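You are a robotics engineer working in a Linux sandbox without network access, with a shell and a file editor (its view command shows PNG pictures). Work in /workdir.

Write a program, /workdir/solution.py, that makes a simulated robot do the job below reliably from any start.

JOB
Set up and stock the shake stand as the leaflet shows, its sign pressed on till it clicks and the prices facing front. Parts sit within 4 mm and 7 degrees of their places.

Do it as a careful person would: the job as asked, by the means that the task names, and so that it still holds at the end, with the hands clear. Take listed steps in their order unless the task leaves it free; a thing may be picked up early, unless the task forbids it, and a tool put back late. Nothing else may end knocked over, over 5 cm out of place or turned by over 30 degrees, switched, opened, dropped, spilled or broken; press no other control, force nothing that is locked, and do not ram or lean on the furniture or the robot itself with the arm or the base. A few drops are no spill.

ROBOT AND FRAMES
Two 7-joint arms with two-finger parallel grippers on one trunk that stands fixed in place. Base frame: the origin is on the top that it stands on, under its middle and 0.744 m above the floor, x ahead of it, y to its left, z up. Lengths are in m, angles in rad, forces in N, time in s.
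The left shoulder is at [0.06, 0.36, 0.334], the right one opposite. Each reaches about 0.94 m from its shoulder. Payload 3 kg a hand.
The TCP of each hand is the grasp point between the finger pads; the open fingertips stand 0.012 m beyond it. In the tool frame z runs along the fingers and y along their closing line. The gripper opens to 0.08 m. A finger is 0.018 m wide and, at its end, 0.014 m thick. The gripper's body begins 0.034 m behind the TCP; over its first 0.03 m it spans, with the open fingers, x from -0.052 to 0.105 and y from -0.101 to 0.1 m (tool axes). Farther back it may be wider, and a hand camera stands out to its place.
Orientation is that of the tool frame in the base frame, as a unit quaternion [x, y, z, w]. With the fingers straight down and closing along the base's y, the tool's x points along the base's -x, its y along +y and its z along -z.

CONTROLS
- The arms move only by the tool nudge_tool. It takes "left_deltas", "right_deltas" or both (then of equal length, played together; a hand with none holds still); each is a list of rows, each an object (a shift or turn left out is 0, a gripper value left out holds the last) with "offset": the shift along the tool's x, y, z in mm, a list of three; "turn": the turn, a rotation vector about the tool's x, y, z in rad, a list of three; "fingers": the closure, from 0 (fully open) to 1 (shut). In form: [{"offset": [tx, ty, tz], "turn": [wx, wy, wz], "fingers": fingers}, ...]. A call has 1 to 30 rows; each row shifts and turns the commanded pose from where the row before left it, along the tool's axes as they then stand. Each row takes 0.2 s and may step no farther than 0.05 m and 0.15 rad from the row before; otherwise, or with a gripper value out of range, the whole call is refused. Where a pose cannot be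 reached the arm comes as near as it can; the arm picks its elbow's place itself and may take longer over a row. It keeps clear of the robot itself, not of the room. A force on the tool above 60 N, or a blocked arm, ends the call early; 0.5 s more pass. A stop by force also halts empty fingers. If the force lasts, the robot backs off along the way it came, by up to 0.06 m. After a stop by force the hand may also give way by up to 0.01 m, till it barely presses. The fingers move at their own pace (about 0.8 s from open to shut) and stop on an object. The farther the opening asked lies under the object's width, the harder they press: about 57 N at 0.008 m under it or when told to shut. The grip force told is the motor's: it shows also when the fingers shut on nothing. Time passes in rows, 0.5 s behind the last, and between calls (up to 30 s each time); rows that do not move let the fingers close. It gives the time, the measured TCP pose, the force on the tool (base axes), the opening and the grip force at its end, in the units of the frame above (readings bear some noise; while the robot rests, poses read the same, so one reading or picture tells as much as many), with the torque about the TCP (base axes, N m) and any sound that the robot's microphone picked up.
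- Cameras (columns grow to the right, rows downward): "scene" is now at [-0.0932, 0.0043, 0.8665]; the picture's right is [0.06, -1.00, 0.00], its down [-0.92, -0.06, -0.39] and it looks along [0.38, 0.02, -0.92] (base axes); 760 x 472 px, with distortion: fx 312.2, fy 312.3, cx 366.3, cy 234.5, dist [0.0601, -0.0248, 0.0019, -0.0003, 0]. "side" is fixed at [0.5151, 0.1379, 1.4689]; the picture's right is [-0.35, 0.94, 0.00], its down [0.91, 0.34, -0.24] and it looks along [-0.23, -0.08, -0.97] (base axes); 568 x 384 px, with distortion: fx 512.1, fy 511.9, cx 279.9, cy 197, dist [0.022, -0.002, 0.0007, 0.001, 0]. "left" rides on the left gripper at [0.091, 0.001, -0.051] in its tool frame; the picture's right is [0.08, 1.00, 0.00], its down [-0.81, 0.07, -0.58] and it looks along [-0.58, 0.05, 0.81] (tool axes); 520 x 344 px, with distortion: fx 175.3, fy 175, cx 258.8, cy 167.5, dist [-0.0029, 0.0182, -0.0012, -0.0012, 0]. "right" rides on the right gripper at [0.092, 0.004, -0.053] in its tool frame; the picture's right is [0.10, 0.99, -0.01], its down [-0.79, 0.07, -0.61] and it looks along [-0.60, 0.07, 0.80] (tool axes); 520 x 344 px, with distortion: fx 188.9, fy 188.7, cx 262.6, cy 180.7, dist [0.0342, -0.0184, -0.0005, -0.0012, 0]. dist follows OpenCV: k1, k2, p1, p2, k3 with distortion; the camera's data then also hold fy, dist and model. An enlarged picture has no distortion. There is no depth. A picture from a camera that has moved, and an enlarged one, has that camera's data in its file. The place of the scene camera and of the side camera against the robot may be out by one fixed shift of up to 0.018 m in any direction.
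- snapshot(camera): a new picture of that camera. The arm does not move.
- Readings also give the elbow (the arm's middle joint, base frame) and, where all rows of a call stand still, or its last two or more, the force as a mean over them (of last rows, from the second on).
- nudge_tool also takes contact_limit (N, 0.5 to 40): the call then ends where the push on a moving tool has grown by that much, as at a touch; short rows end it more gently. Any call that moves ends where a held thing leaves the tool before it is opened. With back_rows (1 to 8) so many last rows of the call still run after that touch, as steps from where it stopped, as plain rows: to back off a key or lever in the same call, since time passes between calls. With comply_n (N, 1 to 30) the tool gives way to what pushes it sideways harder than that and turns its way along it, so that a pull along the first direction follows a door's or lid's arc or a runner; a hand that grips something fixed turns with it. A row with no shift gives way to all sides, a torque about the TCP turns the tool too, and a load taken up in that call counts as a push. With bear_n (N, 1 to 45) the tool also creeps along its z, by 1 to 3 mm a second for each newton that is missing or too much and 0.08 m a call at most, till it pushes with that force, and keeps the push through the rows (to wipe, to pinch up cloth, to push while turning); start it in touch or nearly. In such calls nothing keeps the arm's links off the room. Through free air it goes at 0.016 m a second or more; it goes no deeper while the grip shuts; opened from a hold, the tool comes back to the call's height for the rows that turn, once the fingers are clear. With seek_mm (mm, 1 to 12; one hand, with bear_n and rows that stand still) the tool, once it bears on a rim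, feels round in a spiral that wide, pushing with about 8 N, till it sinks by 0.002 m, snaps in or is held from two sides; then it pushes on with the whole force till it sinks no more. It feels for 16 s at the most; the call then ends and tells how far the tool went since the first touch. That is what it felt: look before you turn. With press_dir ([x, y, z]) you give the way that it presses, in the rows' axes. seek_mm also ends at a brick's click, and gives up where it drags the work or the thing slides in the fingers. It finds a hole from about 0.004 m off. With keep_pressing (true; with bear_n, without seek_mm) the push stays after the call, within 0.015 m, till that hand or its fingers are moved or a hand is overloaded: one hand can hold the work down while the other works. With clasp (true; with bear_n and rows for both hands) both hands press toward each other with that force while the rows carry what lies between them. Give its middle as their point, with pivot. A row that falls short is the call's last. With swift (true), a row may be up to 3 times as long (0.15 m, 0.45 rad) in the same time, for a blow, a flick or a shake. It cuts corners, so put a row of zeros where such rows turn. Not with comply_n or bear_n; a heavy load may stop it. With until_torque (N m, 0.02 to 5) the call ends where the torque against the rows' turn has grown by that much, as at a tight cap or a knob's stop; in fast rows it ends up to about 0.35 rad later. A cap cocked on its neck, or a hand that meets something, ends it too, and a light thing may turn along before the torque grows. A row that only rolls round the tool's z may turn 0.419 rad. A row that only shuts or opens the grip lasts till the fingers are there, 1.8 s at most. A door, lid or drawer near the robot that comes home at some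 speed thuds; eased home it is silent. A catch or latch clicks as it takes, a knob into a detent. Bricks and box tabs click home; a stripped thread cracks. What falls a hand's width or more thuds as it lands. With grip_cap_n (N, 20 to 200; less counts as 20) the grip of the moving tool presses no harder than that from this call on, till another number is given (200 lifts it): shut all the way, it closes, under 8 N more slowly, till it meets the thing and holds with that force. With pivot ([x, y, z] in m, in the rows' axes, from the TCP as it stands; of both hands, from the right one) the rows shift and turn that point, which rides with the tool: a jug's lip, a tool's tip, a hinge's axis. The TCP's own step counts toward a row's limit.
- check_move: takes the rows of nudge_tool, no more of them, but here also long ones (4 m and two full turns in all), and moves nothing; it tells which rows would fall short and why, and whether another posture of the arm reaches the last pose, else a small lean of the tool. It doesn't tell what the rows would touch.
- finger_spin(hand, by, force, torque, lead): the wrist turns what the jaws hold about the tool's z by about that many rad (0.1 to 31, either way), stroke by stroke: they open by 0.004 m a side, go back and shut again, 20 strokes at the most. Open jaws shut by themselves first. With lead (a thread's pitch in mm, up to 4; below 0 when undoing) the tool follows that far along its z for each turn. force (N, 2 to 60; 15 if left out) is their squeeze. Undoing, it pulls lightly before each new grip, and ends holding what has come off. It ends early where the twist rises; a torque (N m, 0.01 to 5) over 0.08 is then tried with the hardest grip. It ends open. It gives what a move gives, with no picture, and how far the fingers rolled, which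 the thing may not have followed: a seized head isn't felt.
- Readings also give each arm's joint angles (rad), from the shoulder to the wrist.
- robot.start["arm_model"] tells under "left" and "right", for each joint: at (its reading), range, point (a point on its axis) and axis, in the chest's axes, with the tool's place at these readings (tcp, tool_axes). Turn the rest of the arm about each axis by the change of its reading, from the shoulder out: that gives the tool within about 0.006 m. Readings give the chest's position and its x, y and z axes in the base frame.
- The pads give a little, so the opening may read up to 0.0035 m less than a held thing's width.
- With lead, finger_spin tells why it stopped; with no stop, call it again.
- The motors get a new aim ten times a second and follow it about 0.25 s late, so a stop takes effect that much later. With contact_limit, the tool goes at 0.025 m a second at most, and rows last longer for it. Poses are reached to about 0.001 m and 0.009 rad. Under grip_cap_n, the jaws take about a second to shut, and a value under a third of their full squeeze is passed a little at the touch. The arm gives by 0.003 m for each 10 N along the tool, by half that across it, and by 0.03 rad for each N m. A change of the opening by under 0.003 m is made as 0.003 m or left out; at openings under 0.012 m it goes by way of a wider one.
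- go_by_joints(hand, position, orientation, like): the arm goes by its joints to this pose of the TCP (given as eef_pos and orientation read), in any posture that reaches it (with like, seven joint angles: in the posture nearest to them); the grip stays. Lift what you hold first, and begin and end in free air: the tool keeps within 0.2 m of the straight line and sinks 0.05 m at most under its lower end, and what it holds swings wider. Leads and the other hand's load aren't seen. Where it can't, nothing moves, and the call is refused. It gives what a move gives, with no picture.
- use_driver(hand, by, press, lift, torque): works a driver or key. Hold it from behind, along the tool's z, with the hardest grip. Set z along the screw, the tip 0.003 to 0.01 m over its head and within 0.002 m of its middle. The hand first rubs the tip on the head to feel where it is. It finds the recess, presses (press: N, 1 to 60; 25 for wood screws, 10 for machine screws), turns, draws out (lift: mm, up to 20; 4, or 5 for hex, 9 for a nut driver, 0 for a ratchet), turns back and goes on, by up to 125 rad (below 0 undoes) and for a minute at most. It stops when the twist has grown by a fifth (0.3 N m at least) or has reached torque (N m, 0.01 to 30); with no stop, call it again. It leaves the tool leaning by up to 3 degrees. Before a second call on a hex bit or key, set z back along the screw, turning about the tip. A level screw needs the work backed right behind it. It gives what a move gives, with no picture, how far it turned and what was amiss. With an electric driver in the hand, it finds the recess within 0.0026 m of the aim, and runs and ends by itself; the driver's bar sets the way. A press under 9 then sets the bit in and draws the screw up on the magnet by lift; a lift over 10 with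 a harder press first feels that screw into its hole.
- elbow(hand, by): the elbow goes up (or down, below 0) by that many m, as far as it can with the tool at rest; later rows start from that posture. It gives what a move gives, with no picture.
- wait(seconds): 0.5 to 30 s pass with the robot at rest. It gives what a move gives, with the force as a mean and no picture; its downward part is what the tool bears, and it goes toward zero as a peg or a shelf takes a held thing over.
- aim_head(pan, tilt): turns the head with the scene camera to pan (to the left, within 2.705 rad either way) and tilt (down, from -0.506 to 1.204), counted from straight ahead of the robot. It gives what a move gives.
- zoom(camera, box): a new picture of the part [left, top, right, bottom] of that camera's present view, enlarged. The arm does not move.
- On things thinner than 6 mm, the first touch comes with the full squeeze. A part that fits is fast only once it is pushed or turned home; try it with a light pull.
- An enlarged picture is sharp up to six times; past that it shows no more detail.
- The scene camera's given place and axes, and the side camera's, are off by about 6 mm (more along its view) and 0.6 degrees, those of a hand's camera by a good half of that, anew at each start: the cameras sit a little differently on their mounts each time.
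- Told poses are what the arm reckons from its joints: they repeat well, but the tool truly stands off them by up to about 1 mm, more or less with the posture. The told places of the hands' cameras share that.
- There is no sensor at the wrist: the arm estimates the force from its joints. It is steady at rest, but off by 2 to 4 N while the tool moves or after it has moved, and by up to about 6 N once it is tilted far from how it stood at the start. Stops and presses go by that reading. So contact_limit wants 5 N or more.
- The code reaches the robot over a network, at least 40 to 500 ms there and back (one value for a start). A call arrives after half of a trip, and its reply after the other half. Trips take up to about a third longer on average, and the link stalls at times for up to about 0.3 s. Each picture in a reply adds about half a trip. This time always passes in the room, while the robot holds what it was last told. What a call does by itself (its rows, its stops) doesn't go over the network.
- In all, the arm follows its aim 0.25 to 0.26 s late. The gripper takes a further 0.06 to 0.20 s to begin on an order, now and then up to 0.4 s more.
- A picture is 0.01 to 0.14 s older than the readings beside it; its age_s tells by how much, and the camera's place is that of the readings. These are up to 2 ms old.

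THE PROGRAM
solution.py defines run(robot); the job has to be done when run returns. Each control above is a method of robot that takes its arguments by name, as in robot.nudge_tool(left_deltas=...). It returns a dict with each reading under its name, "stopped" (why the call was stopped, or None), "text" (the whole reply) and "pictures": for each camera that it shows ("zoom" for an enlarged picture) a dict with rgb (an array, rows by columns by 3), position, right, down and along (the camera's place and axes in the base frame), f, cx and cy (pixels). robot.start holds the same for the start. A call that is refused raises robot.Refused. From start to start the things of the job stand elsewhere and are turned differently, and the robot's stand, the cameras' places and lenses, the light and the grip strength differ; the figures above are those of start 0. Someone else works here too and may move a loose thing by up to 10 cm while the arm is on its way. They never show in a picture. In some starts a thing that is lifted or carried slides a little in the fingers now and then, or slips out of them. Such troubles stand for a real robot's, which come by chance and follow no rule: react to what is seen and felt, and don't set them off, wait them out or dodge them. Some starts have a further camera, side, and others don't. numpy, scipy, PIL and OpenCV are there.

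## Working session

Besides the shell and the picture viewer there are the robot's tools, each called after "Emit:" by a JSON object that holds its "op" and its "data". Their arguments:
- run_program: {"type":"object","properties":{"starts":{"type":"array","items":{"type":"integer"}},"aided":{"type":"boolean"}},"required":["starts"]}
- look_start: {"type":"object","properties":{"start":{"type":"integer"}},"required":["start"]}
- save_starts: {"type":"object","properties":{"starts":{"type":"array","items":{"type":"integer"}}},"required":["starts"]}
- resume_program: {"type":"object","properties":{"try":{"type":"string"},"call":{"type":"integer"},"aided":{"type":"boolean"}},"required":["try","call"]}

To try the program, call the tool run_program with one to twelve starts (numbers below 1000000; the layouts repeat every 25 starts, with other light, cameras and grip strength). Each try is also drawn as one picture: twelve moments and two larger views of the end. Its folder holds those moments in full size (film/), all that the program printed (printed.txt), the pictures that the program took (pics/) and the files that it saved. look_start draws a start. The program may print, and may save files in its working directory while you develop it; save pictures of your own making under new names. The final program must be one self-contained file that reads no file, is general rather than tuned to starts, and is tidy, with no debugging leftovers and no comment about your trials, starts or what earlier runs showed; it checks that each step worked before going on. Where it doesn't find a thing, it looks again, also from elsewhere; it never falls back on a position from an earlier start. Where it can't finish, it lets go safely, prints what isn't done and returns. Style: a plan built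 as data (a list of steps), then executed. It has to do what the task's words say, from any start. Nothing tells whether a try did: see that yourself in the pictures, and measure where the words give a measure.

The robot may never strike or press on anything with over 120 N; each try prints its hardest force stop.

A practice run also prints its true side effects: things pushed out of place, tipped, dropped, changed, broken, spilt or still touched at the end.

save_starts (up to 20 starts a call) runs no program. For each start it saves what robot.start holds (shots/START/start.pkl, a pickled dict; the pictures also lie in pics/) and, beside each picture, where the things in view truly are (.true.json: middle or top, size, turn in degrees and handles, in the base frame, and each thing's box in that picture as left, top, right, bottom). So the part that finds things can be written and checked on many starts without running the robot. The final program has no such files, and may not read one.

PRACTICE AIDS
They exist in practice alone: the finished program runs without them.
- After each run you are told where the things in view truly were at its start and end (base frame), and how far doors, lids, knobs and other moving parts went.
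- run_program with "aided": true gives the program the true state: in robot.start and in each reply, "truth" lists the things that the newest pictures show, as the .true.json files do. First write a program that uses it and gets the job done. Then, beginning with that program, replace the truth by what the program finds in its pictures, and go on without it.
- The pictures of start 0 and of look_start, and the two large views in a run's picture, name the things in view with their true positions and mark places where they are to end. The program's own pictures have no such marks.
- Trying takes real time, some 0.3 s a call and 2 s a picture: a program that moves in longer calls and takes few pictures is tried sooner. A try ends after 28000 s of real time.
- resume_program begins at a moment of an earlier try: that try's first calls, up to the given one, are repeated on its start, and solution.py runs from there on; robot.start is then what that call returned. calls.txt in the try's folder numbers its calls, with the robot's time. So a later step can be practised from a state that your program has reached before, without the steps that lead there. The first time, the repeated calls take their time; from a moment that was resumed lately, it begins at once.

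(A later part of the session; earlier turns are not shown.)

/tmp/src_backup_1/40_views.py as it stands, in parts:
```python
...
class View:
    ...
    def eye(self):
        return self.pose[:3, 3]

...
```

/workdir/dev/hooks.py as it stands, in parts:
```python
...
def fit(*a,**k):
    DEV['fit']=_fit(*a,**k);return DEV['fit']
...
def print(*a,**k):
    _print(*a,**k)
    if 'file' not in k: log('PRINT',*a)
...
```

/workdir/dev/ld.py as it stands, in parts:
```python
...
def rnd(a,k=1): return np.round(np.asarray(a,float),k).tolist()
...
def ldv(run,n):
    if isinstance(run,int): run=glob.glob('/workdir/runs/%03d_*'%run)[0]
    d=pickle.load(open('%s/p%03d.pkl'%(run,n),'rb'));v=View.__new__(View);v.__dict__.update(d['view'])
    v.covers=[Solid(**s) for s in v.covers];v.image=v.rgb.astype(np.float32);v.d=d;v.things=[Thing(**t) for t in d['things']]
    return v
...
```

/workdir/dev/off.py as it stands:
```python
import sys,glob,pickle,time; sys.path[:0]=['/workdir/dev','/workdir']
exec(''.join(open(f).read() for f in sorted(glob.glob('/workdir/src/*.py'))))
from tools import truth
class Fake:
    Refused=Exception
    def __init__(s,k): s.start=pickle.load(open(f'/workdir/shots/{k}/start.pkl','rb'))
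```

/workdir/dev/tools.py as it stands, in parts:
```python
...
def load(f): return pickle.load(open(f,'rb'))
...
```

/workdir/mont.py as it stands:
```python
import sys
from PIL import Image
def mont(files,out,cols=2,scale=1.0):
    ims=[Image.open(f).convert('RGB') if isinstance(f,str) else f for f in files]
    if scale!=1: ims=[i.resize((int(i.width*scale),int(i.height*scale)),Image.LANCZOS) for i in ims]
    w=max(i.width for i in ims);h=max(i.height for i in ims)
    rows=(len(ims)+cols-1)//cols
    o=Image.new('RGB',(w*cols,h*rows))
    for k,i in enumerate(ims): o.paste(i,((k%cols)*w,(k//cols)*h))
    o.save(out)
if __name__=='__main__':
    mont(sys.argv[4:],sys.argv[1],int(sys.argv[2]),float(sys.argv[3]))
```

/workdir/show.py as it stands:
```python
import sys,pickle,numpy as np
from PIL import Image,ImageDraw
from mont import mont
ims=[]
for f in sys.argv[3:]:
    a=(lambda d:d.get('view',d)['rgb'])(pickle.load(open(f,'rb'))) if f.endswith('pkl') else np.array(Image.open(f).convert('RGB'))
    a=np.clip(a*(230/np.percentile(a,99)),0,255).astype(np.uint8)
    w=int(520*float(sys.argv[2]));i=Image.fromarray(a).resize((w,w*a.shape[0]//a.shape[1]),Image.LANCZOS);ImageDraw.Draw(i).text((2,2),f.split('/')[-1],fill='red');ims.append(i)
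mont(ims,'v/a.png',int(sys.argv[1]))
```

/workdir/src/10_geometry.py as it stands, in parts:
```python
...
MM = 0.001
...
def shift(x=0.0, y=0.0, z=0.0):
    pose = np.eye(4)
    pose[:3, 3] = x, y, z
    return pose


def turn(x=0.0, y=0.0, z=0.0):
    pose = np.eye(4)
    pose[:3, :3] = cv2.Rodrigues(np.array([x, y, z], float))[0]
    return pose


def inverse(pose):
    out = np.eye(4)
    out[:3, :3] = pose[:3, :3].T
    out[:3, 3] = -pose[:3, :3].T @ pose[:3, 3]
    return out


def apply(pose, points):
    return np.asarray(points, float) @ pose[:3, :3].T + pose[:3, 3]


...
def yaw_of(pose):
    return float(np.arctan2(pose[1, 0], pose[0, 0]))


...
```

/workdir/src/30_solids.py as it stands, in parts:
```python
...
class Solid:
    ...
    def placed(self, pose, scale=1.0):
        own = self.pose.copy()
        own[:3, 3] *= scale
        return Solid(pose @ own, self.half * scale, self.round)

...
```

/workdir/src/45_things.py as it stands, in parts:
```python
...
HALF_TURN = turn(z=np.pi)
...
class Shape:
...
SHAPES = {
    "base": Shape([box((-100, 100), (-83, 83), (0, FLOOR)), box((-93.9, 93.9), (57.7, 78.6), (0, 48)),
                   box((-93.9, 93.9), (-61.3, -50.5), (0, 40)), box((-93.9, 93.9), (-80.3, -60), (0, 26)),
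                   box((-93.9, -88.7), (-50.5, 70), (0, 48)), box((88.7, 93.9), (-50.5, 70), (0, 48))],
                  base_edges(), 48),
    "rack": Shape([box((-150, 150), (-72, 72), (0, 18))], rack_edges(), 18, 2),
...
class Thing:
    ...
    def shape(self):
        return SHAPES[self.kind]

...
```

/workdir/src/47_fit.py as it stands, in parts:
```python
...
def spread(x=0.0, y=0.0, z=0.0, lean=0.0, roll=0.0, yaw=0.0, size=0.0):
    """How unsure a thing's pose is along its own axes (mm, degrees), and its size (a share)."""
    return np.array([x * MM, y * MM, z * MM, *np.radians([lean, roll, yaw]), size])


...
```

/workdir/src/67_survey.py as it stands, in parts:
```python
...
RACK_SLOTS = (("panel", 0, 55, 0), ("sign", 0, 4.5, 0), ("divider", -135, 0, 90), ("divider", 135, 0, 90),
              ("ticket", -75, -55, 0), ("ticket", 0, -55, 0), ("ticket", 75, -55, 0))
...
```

```bash
cd /workdir && cut -c1-260 runs/022_start105/log.txt | grep -v "measure" | head -150
```

```text
[2|0|1] carry_out ===== find the parts and read the leaflet
[20|32|35] hunt -> leaflet [('0.39', 264.0, -203.0), ('0.38', 330.0, -117.0), ('0.36', 455.0, -222.0)]
[35|61|62] hunt -> leaflet [('0.60', 630.0, -562.0), ('0.36', 383.0, -362.0), ('0.34', 426.0, -249.0)]
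[35|61|70] hunt -> rack [('0.69', 462.0, 118.0), ('0.49', 458.0, 142.0)]
[35|61|73] hunt -> bottle [('0.65', 293.0, -435.0), ('0.64', 422.0, -383.0), ('0.59', 348.0, -508.0), ('0.54', 248.0, -360.0), ('0.47', 374.0, -651.0), ('0.42', 177.0, -615.0), ('0.25', 416.0, 76.0), ('0.24', 438.0, 6.0)]
[35|61|77] hunt -> base [('0.84', 391.0, -182.0), ('0.41', 473.0, 152.0)]
[40|95|95] fit_base -> 9 0.68 ([382.0, -184.0, -5.0], -74) 0.929
[40|95|95] fit_base -> 9 1.00 ([389.0, -180.0, -5.0], 106) 0.913
[43|100|99] fit_base -> 10 0.99 ([387.0, -179.0, -5.0], 105) 0.919
[46|108|104] fit_base -> 11 1.00 ([397.0, -176.0, -5.0], 106) 0.903
[51|115|109] fit_base -> 12 0.95 ([394.0, -174.0, -5.0], 106) 0.900
[55|124|116] fit_base -> 13 0.84 ([400.0, -180.0, -5.0], 106) 0.923
[58|129|119] fit_base -> 14 0.99 ([399.0, -181.0, -5.0], 105) 0.923
[65|145|129] fit_base -> 15 0.90 ([391.0, -182.0, -5.0], 105) 0.953
[69|152|133] fit_base -> 16 0.95 ([399.0, -174.0, -5.0], 105) 0.958
[74|161|139] fit_base -> 17 0.99 ([395.0, -180.0, -5.0], 105) 0.941
[78|172|146] fit_base -> 18 0.99 ([393.0, -173.0, -5.0], 105) 0.940
[81|178|150] fit_base -> 19 0.97 ([394.0, -176.0, -5.0], 105) 0.934
[81|178|151] calibrate -> 0.9235528842052452 -0.0020103483300519817 {'left': ([4.2, -1.0, 2.5], [0.7, -1.0, -5.1]), 'right': ([4.8, -0.4, -7.2], [-3.8, -1.3, -1.2])}
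[84|186|156]    ODD POSTURE right [-1.18, -0.298, -0.016, 2.1, -0.003, 1.299, 0.002] [-0.663, 0.069, 0.064, 2.203, 0.061, 0.799, -0.635] [-0.799, 0.072, 0.201, 2.201, 0.049, 0.799, -0.628]
[86|190|158] read_leaflet -> 0.97 [[41.0, 29.0, 21.0], [81.0, 40.0, 43.0], [85.0, 72.0, 20.0]] [0, 1, 2, 0, 1, 2]
[86|190|165] hunt -> rack [('0.71', 459.0, 123.0), ('0.65', 458.0, 131.0)]
[93|210|179] stocked_share -> 0.93
[93|210|181] stocked_share -> 0.67
[93|210|182] stocked_share -> 0.93
[93|210|190] hunt -> bottle [('0.65', 293.0, -429.0), ('0.63', 422.0, -376.0), ('0.59', 349.0, -504.0), ('0.54', 248.0, -355.0), ('0.47', 376.0, -653.0), ('0.43', 177.0, -611.0), ('0.21', 464.0, 511.0), ('0.17', 204.0, -544.0)]
[93|210|193] name_flavours -> (2, ([421.0, -384.0, -2.0], 0), [0.49, 0.39, -0.31]) (1, ([293.0, -434.0, -2.0], 0), [0.48, 0.0, 0.23]) (1, ([348.0, -507.0, -2.0], 0), [0.5, -0.04, 0.23]) (0, ([248.0, -359.0, -3.0], 0), [-0.15, -0.4, -0.51]) (2, ([378.0, -664.0,
[93|210|193] carry_out ===== stand the back panel in the base
[93|210|194] next_move -> left panel None cost 0.29 grip 0.00 direct
[95|221|200]    ODD POSTURE right [0.574, 0.236, 0.387, 1.667, -0.089, 1.257, 1.747] [-0.313, -0.032, 0.194, 1.884, -0.044, 1.278, 0.874] [-0.021, -0.03, -0.093, 1.881, -0.054, 1.281, 0.885]
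[105|243|214] take -> 0.0029 0.0028 62.8
[113|255|231] lower -> True left [0.7, 0.0, 0.9] open 0.0029 F [1.8, 0.5, -0.6]
[116|259|234] carry_out ===== see how the panel stands
[124|277|246] carry_out ===== press the sign on till it clicks
[124|277|247] next_move -> left sign None cost 0.29 grip 0.00 direct
[136|302|263] take -> 0.0037 0.0037 62.0
[143|316|278] lower -> True left [-0.2, 0.4, 1.9] open 0.0037 F [2.4, 0.1, 5.9]
[144|318|280]    ! nudge_tool  snap
[147|323|285] carry_out ===== put in the left divider
[147|323|286] next_move -> left divider None cost 0.68 grip 0.05 direct
[157|342|300] take -> 0.0027 0.0028 62.7
[172|369|339] lower -> True left [-0.3, -0.2, 0.2] open 0.0027 F [2.4, 0.4, 1.8]
[175|374|343] carry_out ===== put in the right divider
[175|374|344] next_move -> left divider None cost 0.67 grip 0.05 direct
[187|394|358] take -> 0.0027 0.0028 63.1
[196|409|384]    ODD POSTURE right [-0.955, -0.229, 0.899, 1.278, 0.091, 1.559, -0.559] [-0.876, -0.191, 1.908, 0.46, 0.256, 1.815, -1.153] [-0.756, -0.194, 1.763, 0.497, 0.281, 1.798, -1.164]
[199|418|392]    REFUSED go_by_joints was refused: it found no way there; nothing moved right [0.279, 0.426, 1.068, 2.049, -0.192, 2.246, 1.07] [1.087, 0.8, 0.447, 1.834, -0.967, 2.153, 0.51]
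[201|420|394]    REFUSED go_by_joints was refused: it found no way there; nothing moved right [0.703, 0.6, 0.731, 1.941, -0.569, 2.19, 0.777] [1.087, 0.8, 0.447, 1.834, -0.967, 2.153, 0.51]
[203|422|397]    REFUSED go_by_joints was refused: it found no way there; nothing moved right [0.888, 0.7, 0.593, 1.888, -0.766, 2.171, 0.646] [1.087, 0.8, 0.447, 1.834, -0.967, 2.153, 0.51]
[205|423|399]    REFUSED go_by_joints was refused: it found no way there; nothing moved right [1.007, 0.742, 0.497, 1.864, -0.857, 2.152, 0.569] [1.087, 0.8, 0.447, 1.834, -0.967, 2.153, 0.51]
[205|423|399] PRINT put in the right divider: go_by_joints was refused: it found no way there; nothing moved
[218|457|451] lower -> True left [0.3, -0.0, 0.2] open 0.0027 F [0.7, -1.9, -0.1]
[220|461|454] next_move -> left divider None cost 0.67 grip 0.05 direct
[228|474|464] take -> 0.0027 0.0028 63.4
[236|488|483] lower -> True left [-0.4, 0.5, 0.4] open 0.0027 F [0.8, -0.7, 1.7]
[239|493|487] carry_out ===== put in the back left bottle
[239|493|493] next_move -> right bottle 0 cost 1.09 grip 0.20 direct
[250|522|510] take -> 0.0321 0.0314 62.9
[258|536|527] lower -> True left [0.1, -0.1, -0.2] open 0.0321 F [-0.8, 0.1, -1.8]
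[261|540|531] carry_out ===== put in the back middle bottle
[261|540|534] next_move -> right bottle 1 cost 1.59 grip 0.79 direct
[270|559|547] take -> 0.0316 0.0314 62.8
[278|575|567] lower -> True left [-0.6, -0.2, -0.3] open 0.0316 F [-0.2, -0.5, -2.3]
[281|580|571] carry_out ===== put in the back right bottle
[281|580|576] next_move -> right bottle 2 cost 1.00 grip 0.20 direct
[290|602|590] take -> 0.033 0.0314 63.4
[298|617|605] lower -> True left [-0.3, 0.1, 0.4] open 0.0329 F [-0.1, -2.3, -1.2]
[301|622|608] carry_out ===== put in the front left bottle
[301|622|614] next_move -> left bottle 0 cost 1.33 grip 0.44 direct
[314|658|637] take -> 0.031 0.0314 63.1
[323|672|655] lower -> True left [-0.5, 0.5, 0.5] open 0.031 F [1.3, -1.1, -0.8]
[335|695|672] carry_out ===== put in the front middle bottle
[335|695|678] next_move -> right bottle 1 cost 0.84 grip 0.44 direct
[343|720|694] take -> 0.0307 0.0314 62.0
[363|759|741] lower -> True left [-0.1, -0.0, 0.9] open 0.0307 F [-0.5, -0.6, -4.5]
[373|775|755] carry_out ===== put in the front right bottle
[373|775|756] next_move -> right bottle 2 cost 0.36 grip 0.00 direct
[381|790|767] take -> 0.0334 0.0314 62.9
[389|805|782] lower -> True left [0.1, 0.1, 0.2] open 0.0334 F [-0.2, -0.6, -1.2]
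[392|810|786] carry_out ===== read the price tickets
[399|825|797] name_flavours -> (2, ([384.0, 173.0, 3.0], 110), [4.39, 4.09, 2.74]) (0, ([408.0, 108.0, 3.0], 110), [3.72, 3.22, 2.81]) (1, ([432.0, 43.0, 3.0], 110), [4.27, 3.49, 3.74])
[399|825|797] carry_out ===== put in the middle ticket, price to the front
[399|825|798] next_move -> right ticket 1 cost 1.79 grip 0.79 direct
[408|841|810] take -> 0.0415 0.0425 63.1
[416|853|826] lower -> True left [0.0, -0.2, -0.5] open 0.0415 F [1.2, 1.6, -2.0]
[419|857|830] carry_out ===== put in the left ticket, price to the front
[419|857|830] next_move -> right ticket 0 cost 1.55 grip 0.44 direct
[430|878|845] take -> 0.0424 0.0425 62.4
[438|891|866]    ! nudge_tool stopped in row 4 (right hand): touch None
[439|892|868]    ! nudge_tool stopped in row 2 (right hand): touch None
[439|892|868] lower -> False left [0.4, -0.6, 9.3] open 0.0424 F [0.5, 0.3, -0.2]
[447|905|889] PRINT put in the left ticket, price to the front: the ticket cannot be set down as it is held
[457|924|916] lower -> True left [0.3, 0.1, 0.8] open 0.0424 F [-1.4, -0.5, 1.6]
[459|928|920] next_move -> right ticket 0 cost 1.56 grip 0.44 direct
[468|942|932] take -> 0.0424 0.0425 63.0
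[476|956|953]    ! nudge_tool stopped in row 4 (right hand): touch None
[477|957|955]    ! nudge_tool stopped in row 2 (right hand): touch None
[477|957|955] lower -> False left [-0.2, 0.6, 8.3] open 0.0424 F [0.3, 0.2, -0.6]
[485|971|977] PRINT put in the left ticket, price to the front: the ticket cannot be set down as it is held
[495|988|1002]    ! nudge_tool stopped in row 4 (right hand): touch None
[496|989|1004]    ! nudge_tool stopped in row 2 (right hand): touch None
[496|989|1004] lower -> False left [-0.2, -0.5, 11.3] open 0.0424 F [1.7, -0.3, -1.2]
[501|995|1018]    ODD POSTURE left [-0.216, -0.585, -0.07, 2.496, 1.276, 0.489, -1.506] [0.736, -0.867, -0.123, 2.887, 2.564, -0.306, -3.022] [0.778, -0.88, -0.11, 2.911, 2.449, -0.318, -2.869]
[512|1018|1049] lower -> True left [0.2, -0.7, 1.0] open 0.0424 F [-0.8, -0.9, 3.6]
[514|1022|1053] next_move -> right ticket 0 cost 1.59 grip 0.44 direct
[523|1037|1065] take -> 0.0424 0.0425 62.8
[531|1050|1085]    ! nudge_tool stopped in row 4 (right hand): touch None
[532|1051|1087]    ! nudge_tool stopped in row 2 (right hand): touch None
[532|1051|1087] lower -> False left [-0.3, 0.5, 8.3] open 0.0424 F [-0.6, -0.6, -0.3]
[540|1064|1107] PRINT put in the left ticket, price to the front: the ticket cannot be set down as it is held
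[550|1080|1131]    ! nudge_tool stopped in row 4 (right hand): touch None
[551|1082|1133]    ! nudge_tool stopped in row 2 (right hand): touch None
[551|1082|1133] lower -> False left [-0.1, -0.5, 11.2] open 0.0424 F [-0.9, -1.6, 0.4]
[556|1088|1148]    ODD POSTURE left [-0.202, -0.581, -0.084, 2.491, 1.276, 0.49, -1.51] [0.726, -0.863, -0.111, 2.887, 2.572, -0.303, -3.022] [0.787, -0.881, -0.105, 2.92, 2.419, -0.318, -2.829]
[567|1112|1181]    ! nudge_tool stopped in row 4 (right hand): touch None
[568|1113|1183]    ! nudge_tool stopped in row 3 (right hand): touch None
[568|1113|1183] lower -> False left [-0.3, -0.4, 11.5] open 0.0424 F [-0.2, 0.4, -0.2]
[573|1120|1194]    ! nudge_tool stopped in row 4 (right hand): touch None
[574|1121|1195]    ! nudge_tool stopped in row 2 (right hand): touch None
[574|1121|1195] lower -> False left [-0.2, -0.0, 12.1] open 0.0424 F [0.5, -1.8, 0.2]
[579|1128|1206]    ! nudge_tool stopped in row 4 (right hand): touch None
[580|1130|1208]    ! nudge_tool stopped in row 2 (right hand): touch None
[580|1130|1208] lower -> False left [0.3, 0.0, 11.7] open 0.0424 F [-1.5, -0.9, 1.4]
[585|1137|1219]    ! nudge_tool stopped in row 4 (right hand): touch None
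[586|1138|1221]    ! nudge_tool stopped in row 3 (right hand): touch None
[586|1138|1221] lower -> False left [0.1, -1.2, 12.2] open 0.0424 F [-0.8, -1.6, -1.0]
[591|1146|1232] lower -> True left [0.2, 0.2, 0.8] open 0.0424 F [-0.2, 0.4, 3.0]
[593|1149|1236] next_move -> right ticket 0 cost 1.58 grip 0.44 direct
[602|1164|1248] take -> 0.0424 0.0425 63.1
[610|1177|1268]    ! nudge_tool stopped in row 4 (right hand): touch None
[611|1178|1271]    ! nudge_tool stopped in row 2 (right hand): touch None
[611|1178|1271] lower -> False left [0.4, 0.7, 8.1] open 0.0424 F [0.1, -1.4, 0.9]
[619|1192|1292] PRINT put in the left ticket, price to the front: the ticket cannot be set down as it is held
[629|1211|1319]    ! nudge_tool stopped in row 4 (right hand): touch None
[630|1212|1321]    ! nudge_tool stopped in row 2 (right hand): touch None
[630|1212|1321] lower -> False left [-0.0, -0.2, 11.2] open 0.0424 F [0.0, -0.3, -1.6]
[635|1218|1334]    ODD POSTURE left [-0.225, -0.579, -0.066, 2.492, 1.274, 0.499, -1.499] [0.735, -0.859, -0.122, 2.887, 2.564, -0.303, -3.022] [0.771, -0.869, -0.103, 2.913, 2.449, -0.311, -2.869]
[639|1224|1345]    ODD POSTURE left [0.958, -0.644, -0.035, 2.864, 2.578, -0.389, -2.354] [-0.013, -0.646, 0.631, 2.887, 2.403, -0.426, -2.274] [-0.073, -0.67, 0.651, 2.869, 2.501, -0.401, -2.398]
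[647|1242|1365] lower -> True left [0.0, -0.8, 2.0] open 0.0424 F [-1.0, 0.0, 4.6]
[649|1246|1370] next_move -> right ticket 0 cost 1.59 grip 0.44 direct
[658|1261|1382] take -> 0.0424 0.0425 63.2
[666|1272|1399]    ! nudge_tool stopped in row 4 (right hand): touch None
[667|1274|1402] lower -> True left [0.2, 0.4, 0.3] open 0.0424 F [-2.7, 1.2, 0.8]
[670|1278|1409] carry_out ===== put in the right ticket, price to the front
[670|1278|1410] next_move -> left ticket 2 cost 1.59 grip 0.44 direct
[682|1304|1428] take -> 0.0424 0.0425 63.0
[691|1318|1447] lower -> True left [0.4, 0.7, -0.7] open 0.0424 F [1.3, -1.4, 1.1]
[694|1322|1454] carry_out ===== take the hands clear
[697|1329|1458] PRINT The stand is set up and stocked.
```

```bash
cd /workdir && python show.py 4 0.9 runs/022_start{1,3,106,105}/p01{7,8}.pkl
```

```text
(no output)
```

View /workdir/v/a.png

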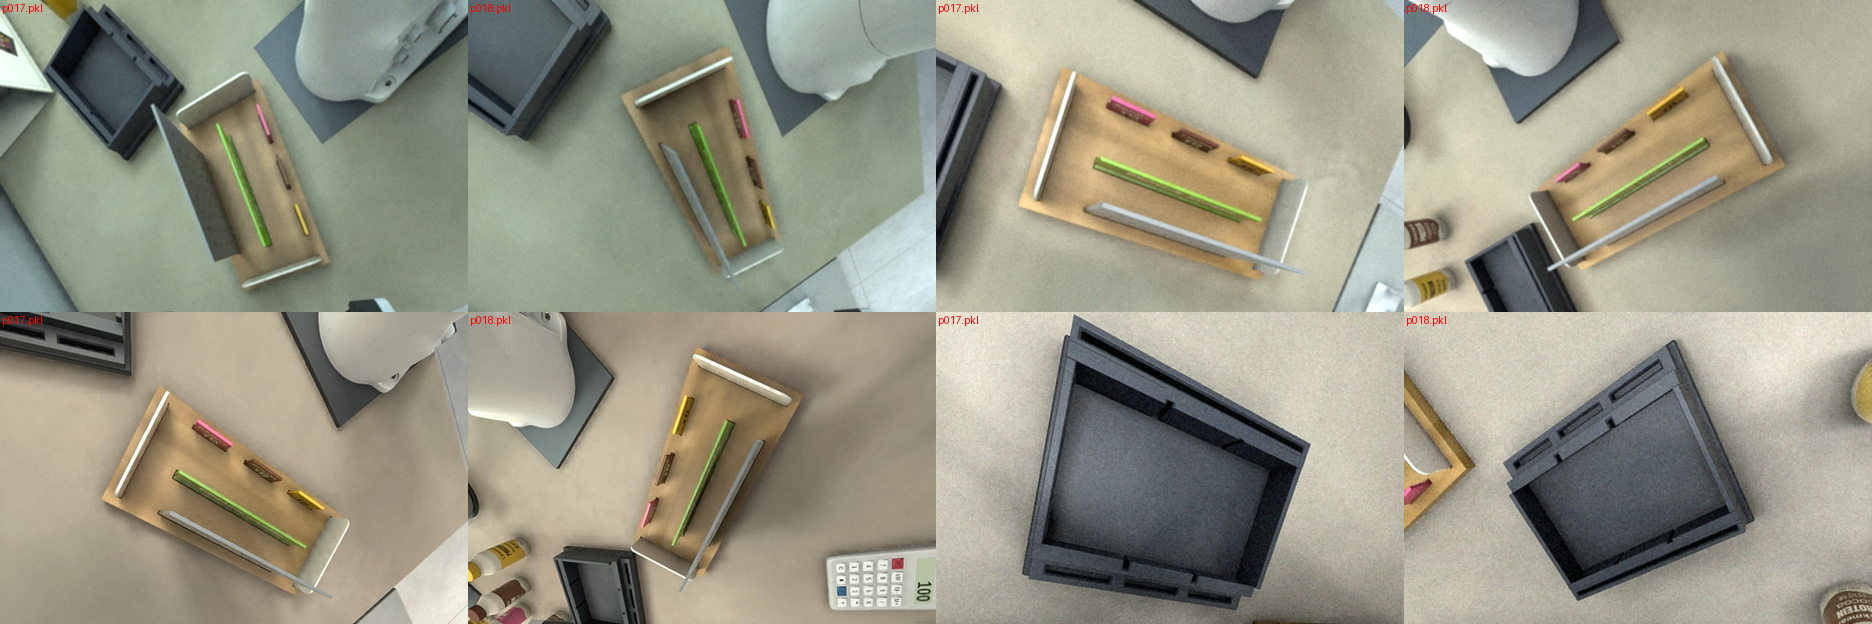

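```bash
cd /workdir && grep -h "hunt -> rack\|measure rack" runs/022_start{1,3,106,105}/log.txt | cut -c1-200 | head -40; python - <<'E'
import pickle
d=pickle.load(open('/workdir/runs/022_start3/p017.pkl','rb'))
for t in d['truth']: print({k:v for k,v in t.items() if k in('name','centre','size','yaw','tilt')})
E
```

```text
[19|24|37] hunt -> rack [('0.50', 286.0, 434.0), ('0.33', 297.0, 494.0)]
[66|118|115] hunt -> rack [('0.51', 286.0, 432.0), ('0.42', 282.0, 416.0)]
[73|132|125]   measure rack [17, 18] True 0.67/0.48 moved [-6.0, 4.2, 0.0] [0.0, 0.0, -0.1] TRUE [18.1, -0.3, 0.3] yaw -0.0 tilt 0
[73|132|127]   measure rack [17, 18] True 0.77/0.33 moved [-6.0, 0.0, 0.0] [0.0, 0.0, -0.0] TRUE [-12.1, 0.3, 0.3] yaw -0.0 tilt 0
[130|229|220] hunt -> rack [('0.56', 286.0, 432.0), ('0.43', 297.0, 484.0)]
[136|239|227]   measure rack [33, 34] True 0.81/0.33 moved [-21.9, -4.5, 0.0] [0.0, 0.0, 0.6] TRUE [9.4, 0.7, 0.3] yaw -0.1 tilt 0
[136|239|227]   measure rack [33, 34] True 0.87/0.78 moved [-2.7, 0.0, 0.0] [0.0, 0.0, -0.0] TRUE [12.1, 0.7, 0.3] yaw -0.1 tilt 0
[19|24|33] hunt -> rack [('0.63', 328.0, 385.0), ('0.43', 324.0, 441.0)]
[71|125|116] hunt -> rack [('0.62', 328.0, 392.0), ('0.41', 329.0, 345.0)]
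[78|140|126]   measure rack [17, 18] True 0.85/0.60 moved [8.9, -3.2, 0.0] [0.0, 0.0, -1.1] TRUE [-18.5, -0.2, 0.5] yaw -0.2 tilt 0
[92|161|148] hunt -> rack [('0.64', 329.0, 389.0), ('0.44', 326.0, 449.0)]
[98|175|157]   measure rack [23, 24] True 0.79/0.39 moved [4.3, -4.3, 0.0] [0.0, 0.0, 0.1] TRUE [-16.9, -0.1, 0.5] yaw -0.1 tilt 0
[113|199|189] hunt -> rack [('0.66', 329.0, 389.0), ('0.46', 327.0, 437.0)]
[119|217|201]   measure rack [29, 30] True 0.66/0.57 moved [6.9, -3.7, 0.0] [0.0, 0.0, -0.0] TRUE [-18.9, -0.4, 0.5] yaw -0.1 tilt 0
[137|245|227] hunt -> rack [('0.61', 328.0, 392.0), ('0.42', 323.0, 443.0)]
[143|258|235]   measure rack [36, 37] True 0.85/0.58 moved [9.5, -2.9, 0.0] [0.0, 0.0, 0.1] TRUE [-18.8, -0.2, 0.5] yaw -0.1 tilt 0
[157|279|256] hunt -> rack [('0.63', 329.0, 388.0), ('0.43', 325.0, 452.0)]
[163|294|265]   measure rack [42, 43] True 0.78/0.36 moved [3.0, -4.2, 0.0] [0.0, 0.0, 0.5] TRUE [-16.4, -0.2, 0.5] yaw -0.2 tilt 0
[178|318|292] hunt -> rack [('0.65', 329.0, 388.0), ('0.59', 327.0, 380.0)]
[184|334|303]   measure rack [48, 49] True 0.66/0.58 moved [5.8, -3.2, 0.0] [0.0, 0.0, 0.7] TRUE [-18.9, -0.6, 0.5] yaw -0.1 tilt 0
[19|26|38] hunt -> rack [('0.73', 353.0, 427.0), ('0.52', 331.0, 481.0)]
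[69|134|121] hunt -> rack [('0.73', 353.0, 436.0), ('0.54', 334.0, 480.0)]
[76|150|131]   measure rack [17, 18] True 0.82/0.59 moved [7.2, 6.4, 0.0] [0.0, 0.0, -0.9] TRUE [-16.7, 0.4, 0.7] yaw -0.3 tilt 0
[76|150|133]   measure rack [17, 18] True 0.78/0.48 moved [-0.0, -0.0, 0.0] [0.0, 0.0, -0.0] TRUE [16.8, -0.3, 0.7] yaw -0.3 tilt 0
[100|199|171] hunt -> rack [('0.73', 353.0, 436.0), ('0.51', 334.0, 486.0)]
[106|210|181]   measure rack [25, 26] True 0.96/0.96 moved [10.2, -6.1, 0.0] [0.0, 0.0, -1.2] TRUE [0.3, -0.6, 0.7] yaw -0.3 tilt 0
[106|210|181]   measure rack [25, 26] True 0.99/0.99 moved [0.0, -0.0, 0.0] [0.0, 0.0, -0.0] TRUE [0.3, -0.6, 0.7] yaw -0.3 tilt 0
[130|267|233] hunt -> rack [('0.72', 353.0, 437.0), ('0.52', 334.0, 485.0)]
[136|280|242]   measure rack [33, 34] True 0.89/0.87 moved [8.6, -6.3, 0.0] [0.0, 0.0, -0.5] TRUE [0.4, -0.2, 0.7] yaw -0.3 tilt 0
[136|280|242]   measure rack [33, 34] True 0.87/0.87 moved [-0.1, 0.0, 0.0] [0.0, 0.0, 0.0] TRUE [0.5, -0.2, 0.7] yaw -0.3 tilt 0
[160|334|285] hunt -> rack [('0.73', 353.0, 437.0), ('0.52', 333.0, 484.0)]
[166|345|293]   measure rack [41, 42] True 0.86/0.86 moved [9.5, -6.0, 0.0] [0.0, 0.0, -0.9] TRUE [0.2, -0.2, 0.7] yaw -0.4 tilt 0
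[166|345|293]   measure rack [41, 42] True 0.85/0.84 moved [-0.2, -0.0, 0.0] [0.0, 0.0, -0.0] TRUE [0.4, -0.2, 0.7] yaw -0.3 tilt 0
[190|398|339] hunt -> rack [('0.73', 352.0, 437.0), ('0.52', 332.0, 484.0)]
[196|410|348]   measure rack [49, 50] True 0.84/0.84 moved [9.0, -6.5, 0.0] [0.0, 0.0, -0.5] TRUE [0.1, -0.3, 0.7] yaw -0.3 tilt 0
[196|410|348]   measure rack [49, 50] True 0.86/0.85 moved [-0.2, 0.0, 0.0] [0.0, 0.0, -0.0] TRUE [0.3, -0.3, 0.7] yaw -0.3 tilt 0
[220|464|391] hunt -> rack [('0.73', 352.0, 436.0), ('0.54', 332.0, 483.0)]
[226|476|400]   measure rack [57, 58] True 0.86/0.85 moved [9.7, -7.1, 0.0] [0.0, 0.0, -0.7] TRUE [-0.0, -0.2, 0.7] yaw -0.3 tilt 0
[226|476|400]   measure rack [57, 58] True 0.88/0.85 moved [-0.2, -0.0, 0.0] [0.0, 0.0, 0.0] TRUE [0.2, -0.2, 0.7] yaw -0.3 tilt 0
[35|61|70] hunt -> rack [('0.69', 462.0, 118.0), ('0.49', 458.0, 142.0)]
{'name': 'stand base', 'centre': [0.4, 0.125, 0.015], 'size': [0.198, 0.164, 0.047], 'yaw': 0.0, 'tilt': 0}
{'name': 'punched back panel', 'centre': [0.375, 0.404, 0.071], 'size': [0.174, 0.003, 0.148], 'yaw': -87.0, 'tilt': 3}
{'name': 'lane divider', 'centre': [0.317, 0.535, 0.026], 'size': [0.003, 0.119, 0.057], 'yaw': 93.0, 'tilt': 0}
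{'name': 'lane divider', 'centre': [0.332, 0.268, 0.026], 'size': [0.003, 0.119, 0.057], 'yaw': 93.0, 'tilt': 0}
{'name': 'price ticket', 'centre': [0.27, 0.398, 0.018], 'size': [0.045, 0.004, 0.041], 'yaw': 93.0, 'tilt': 0}
{'name': 'shake bottle', 'centre': [0.398, -0.167, 0.053], 'size': [0.049, 0.049, 0.123], 'yaw': 34.0, 'tilt': 0}
{'name': 'shake bottle', 'centre': [0.221, -0.007, 0.053], 'size': [0.049, 0.049, 0.123], 'yaw': -12.0, 'tilt': 0}
{'name': 'price ticket', 'centre': [0.274, 0.324, 0.018], 'size': [0.045, 0.004, 0.041], 'yaw': 93.0, 'tilt': 0}
{'name': 'shake bottle', 'centre': [0.099, -0.167, 0.053], 'size': [0.049, 0.049, 0.123], 'yaw': 17.0, 'tilt': 0}
{'name': 'shake bottle', 'centre': [0.205, -0.259, 0.053], 'size': [0.049, 0.049, 0.123], 'yaw': 100.0, 'tilt': 0}
{'name': 'price ticket', 'centre': [0.266, 0.472, 0.018], 'size': [0.045, 0.004, 0.041], 'yaw': 93.0, 'tilt': 0}
{'name': 'shake bottle', 'centre': [0.314, -0.051, 0.053], 'size': [0.049, 0.049, 0.123], 'yaw': 154.0, 'tilt': 0}
{'name': 'shake bottle', 'centre': [0.361, -0.289, 0.053], 'size': [0.049, 0.049, 0.123], 'yaw': 79.0, 'tilt': 0}
{'name': 'header sign', 'centre': [0.329, 0.402, 0.026], 'size': [0.182, 0.01, 0.057], 'yaw': 93.0, 'tilt': 0}
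{'name': 'slotted block', 'centre': [0.324, 0.401, 0.0], 'size': [0.296, 0.142, 0.018], 'yaw': -87.0, 'tilt': 0}
{'name': 'calculator', 'centre': [0.677, 0.495, 0.001], 'size': [0.099, 0.138, 0.019], 'yaw': -72.0, 'tilt': 0}
```

```bash
cd /workdir && cat > dev/t15.py <<'E'
exec(open('/workdir/dev/ld.py').read())
def assembly(things, scale):
    solids, edges = [], []
    for thing in things:
        own = inverse(things[0].pose) @ thing.pose
        own[:3, 3] /= scale
        solids += [solid.placed(own) for solid in thing.shape.solids]
        edges.append(apply(own, thing.shape.edges))
    return Shape(solids, np.concatenate(edges), 0)
rng=np.random.default_rng(0)
for st,pairs in ((1,[(17,18)]),(3,[(17,18),(23,24),(29,30)]),(106,[(17,18)]),(105,[(21,22)])):
  for pr in pairs:
    V=[ldv('runs/022_start%d'%st,n) for n in pr];s=V[0].d['scale'];z=V[0].d['table']
    t=[t for t in V[0].d['truth'] if t['name']=='slotted block'][0]
    T=shift(*t['centre'][:2],z)@turn(z=np.radians(t['yaw']))
    th=[Thing('rack',np.eye(4))]+[Thing(k,shift(x*s*MM,y*s*MM,6*s*MM)@turn(z=np.radians(a))) for k,x,y,a in RACK_SLOTS if k!='panel']
    sh=assembly(th,s);sh.solids+=[x.placed(shift(0,.055,.006)) for x in SHAPES['panel'].solids]
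    for i in range(4):
        P0=T@shift(*(rng.uniform(-1,1,2)*[25,10])*MM)@turn(z=rng.uniform(-.05,.05))
        out=[];t0=time.time()
        for H in(np.eye(4),HALF_TURN):
            f=fit(V,sh,P0@H,s,spread(12,6,yaw=2));d=inverse(T@H)@f.pose
            out.append('%.2f/%.2f %s %.1f'%(f.share,f.firmness,rnd(d[:2,3]/MM),np.degrees(yaw_of(d))))
        print(st,pr,*out,'%.1fs'%(time.time()-t0),sep=' | ')
E
python dev/t15.py
```

```text
1 | (17, 18) | 0.79/0.77 [1.5, -0.2] 0.0 | 0.56/0.52 [-1.5, 0.8] 0.1 | 1.2s
1 | (17, 18) | 0.67/0.51 [2.2, -0.2] -0.0 | 0.49/0.45 [-4.4, 0.7] 0.1 | 0.7s
1 | (17, 18) | 0.78/0.77 [1.5, -0.2] 0.0 | 0.56/0.52 [-1.5, 0.8] 0.1 | 0.8s
1 | (17, 18) | 0.77/0.76 [1.5, -0.3] 0.0 | 0.52/0.50 [-1.4, -13.1] 0.1 | 0.8s
3 | (17, 18) | 0.90/0.87 [0.1, 0.3] 0.1 | 0.62/0.57 [-0.1, -0.2] 0.2 | 1.0s
3 | (17, 18) | 0.91/0.87 [0.1, 0.3] 0.1 | 0.63/0.59 [-0.1, -0.2] 0.2 | 0.9s
3 | (17, 18) | 0.90/0.87 [0.1, 0.3] 0.1 | 0.60/0.56 [-0.1, -0.2] 0.2 | 1.0s
3 | (17, 18) | 0.89/0.85 [0.1, 0.3] 0.1 | 0.62/0.57 [-0.1, -0.2] 0.2 | 0.9s
3 | (23, 24) | 0.89/0.83 [0.1, 0.3] 0.1 | 0.58/0.55 [0.0, 0.1] 0.2 | 1.1s
3 | (23, 24) | 0.89/0.82 [0.1, 0.3] 0.1 | 0.58/0.54 [-0.0, 0.0] 0.1 | 1.0s
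3 | (23, 24) | 0.88/0.83 [0.1, 0.3] 0.1 | 0.58/0.54 [-0.0, -0.0] 0.1 | 1.0s
3 | (23, 24) | 0.89/0.82 [0.1, 0.3] 0.1 | 0.58/0.55 [-0.0, -0.0] 0.1 | 1.2s
3 | (29, 30) | 0.90/0.87 [0.5, 0.4] 0.1 | 0.55/0.50 [-0.5, -9.7] 0.1 | 1.4s
3 | (29, 30) | 0.89/0.87 [0.5, 0.4] 0.2 | 0.55/0.49 [-0.5, -9.7] 0.1 | 0.9s
3 | (29, 30) | 0.89/0.87 [0.5, 0.5] 0.1 | 0.55/0.49 [-0.5, -9.7] 0.1 | 1.0s
3 | (29, 30) | 0.89/0.86 [0.5, 0.4] 0.2 | 0.54/0.48 [-0.5, -9.7] 0.1 | 0.9s
106 | (17, 18) | 0.90/0.89 [0.5, -0.3] 0.4 | 0.65/0.59 [-0.4, 0.1] 0.3 | 0.9s
106 | (17, 18) | 0.90/0.90 [0.5, -0.3] 0.4 | 0.64/0.60 [-0.4, 0.2] 0.3 | 0.8s
106 | (17, 18) | 0.90/0.90 [0.6, -0.4] 0.4 | 0.65/0.60 [-0.4, 0.1] 0.4 | 1.0s
106 | (17, 18) | 0.88/0.87 [0.5, -0.4] 0.4 | 0.64/0.58 [-0.5, 0.2] 0.4 | 0.9s
105 | (21, 22) | 0.88/0.85 [0.0, 0.3] 0.3 | 0.60/0.56 [0.0, -0.3] 0.3 | 0.9s
105 | (21, 22) | 0.89/0.88 [0.0, 0.3] 0.3 | 0.57/0.52 [-0.0, -0.3] 0.3 | 1.1s
105 | (21, 22) | 0.90/0.87 [0.0, 0.3] 0.3 | 0.56/0.54 [0.0, -8.8] 0.2 | 1.0s
105 | (21, 22) | 0.90/0.88 [0.0, 0.3] 0.3 | 0.58/0.54 [0.0, -8.9] 0.3 | 1.0s
```

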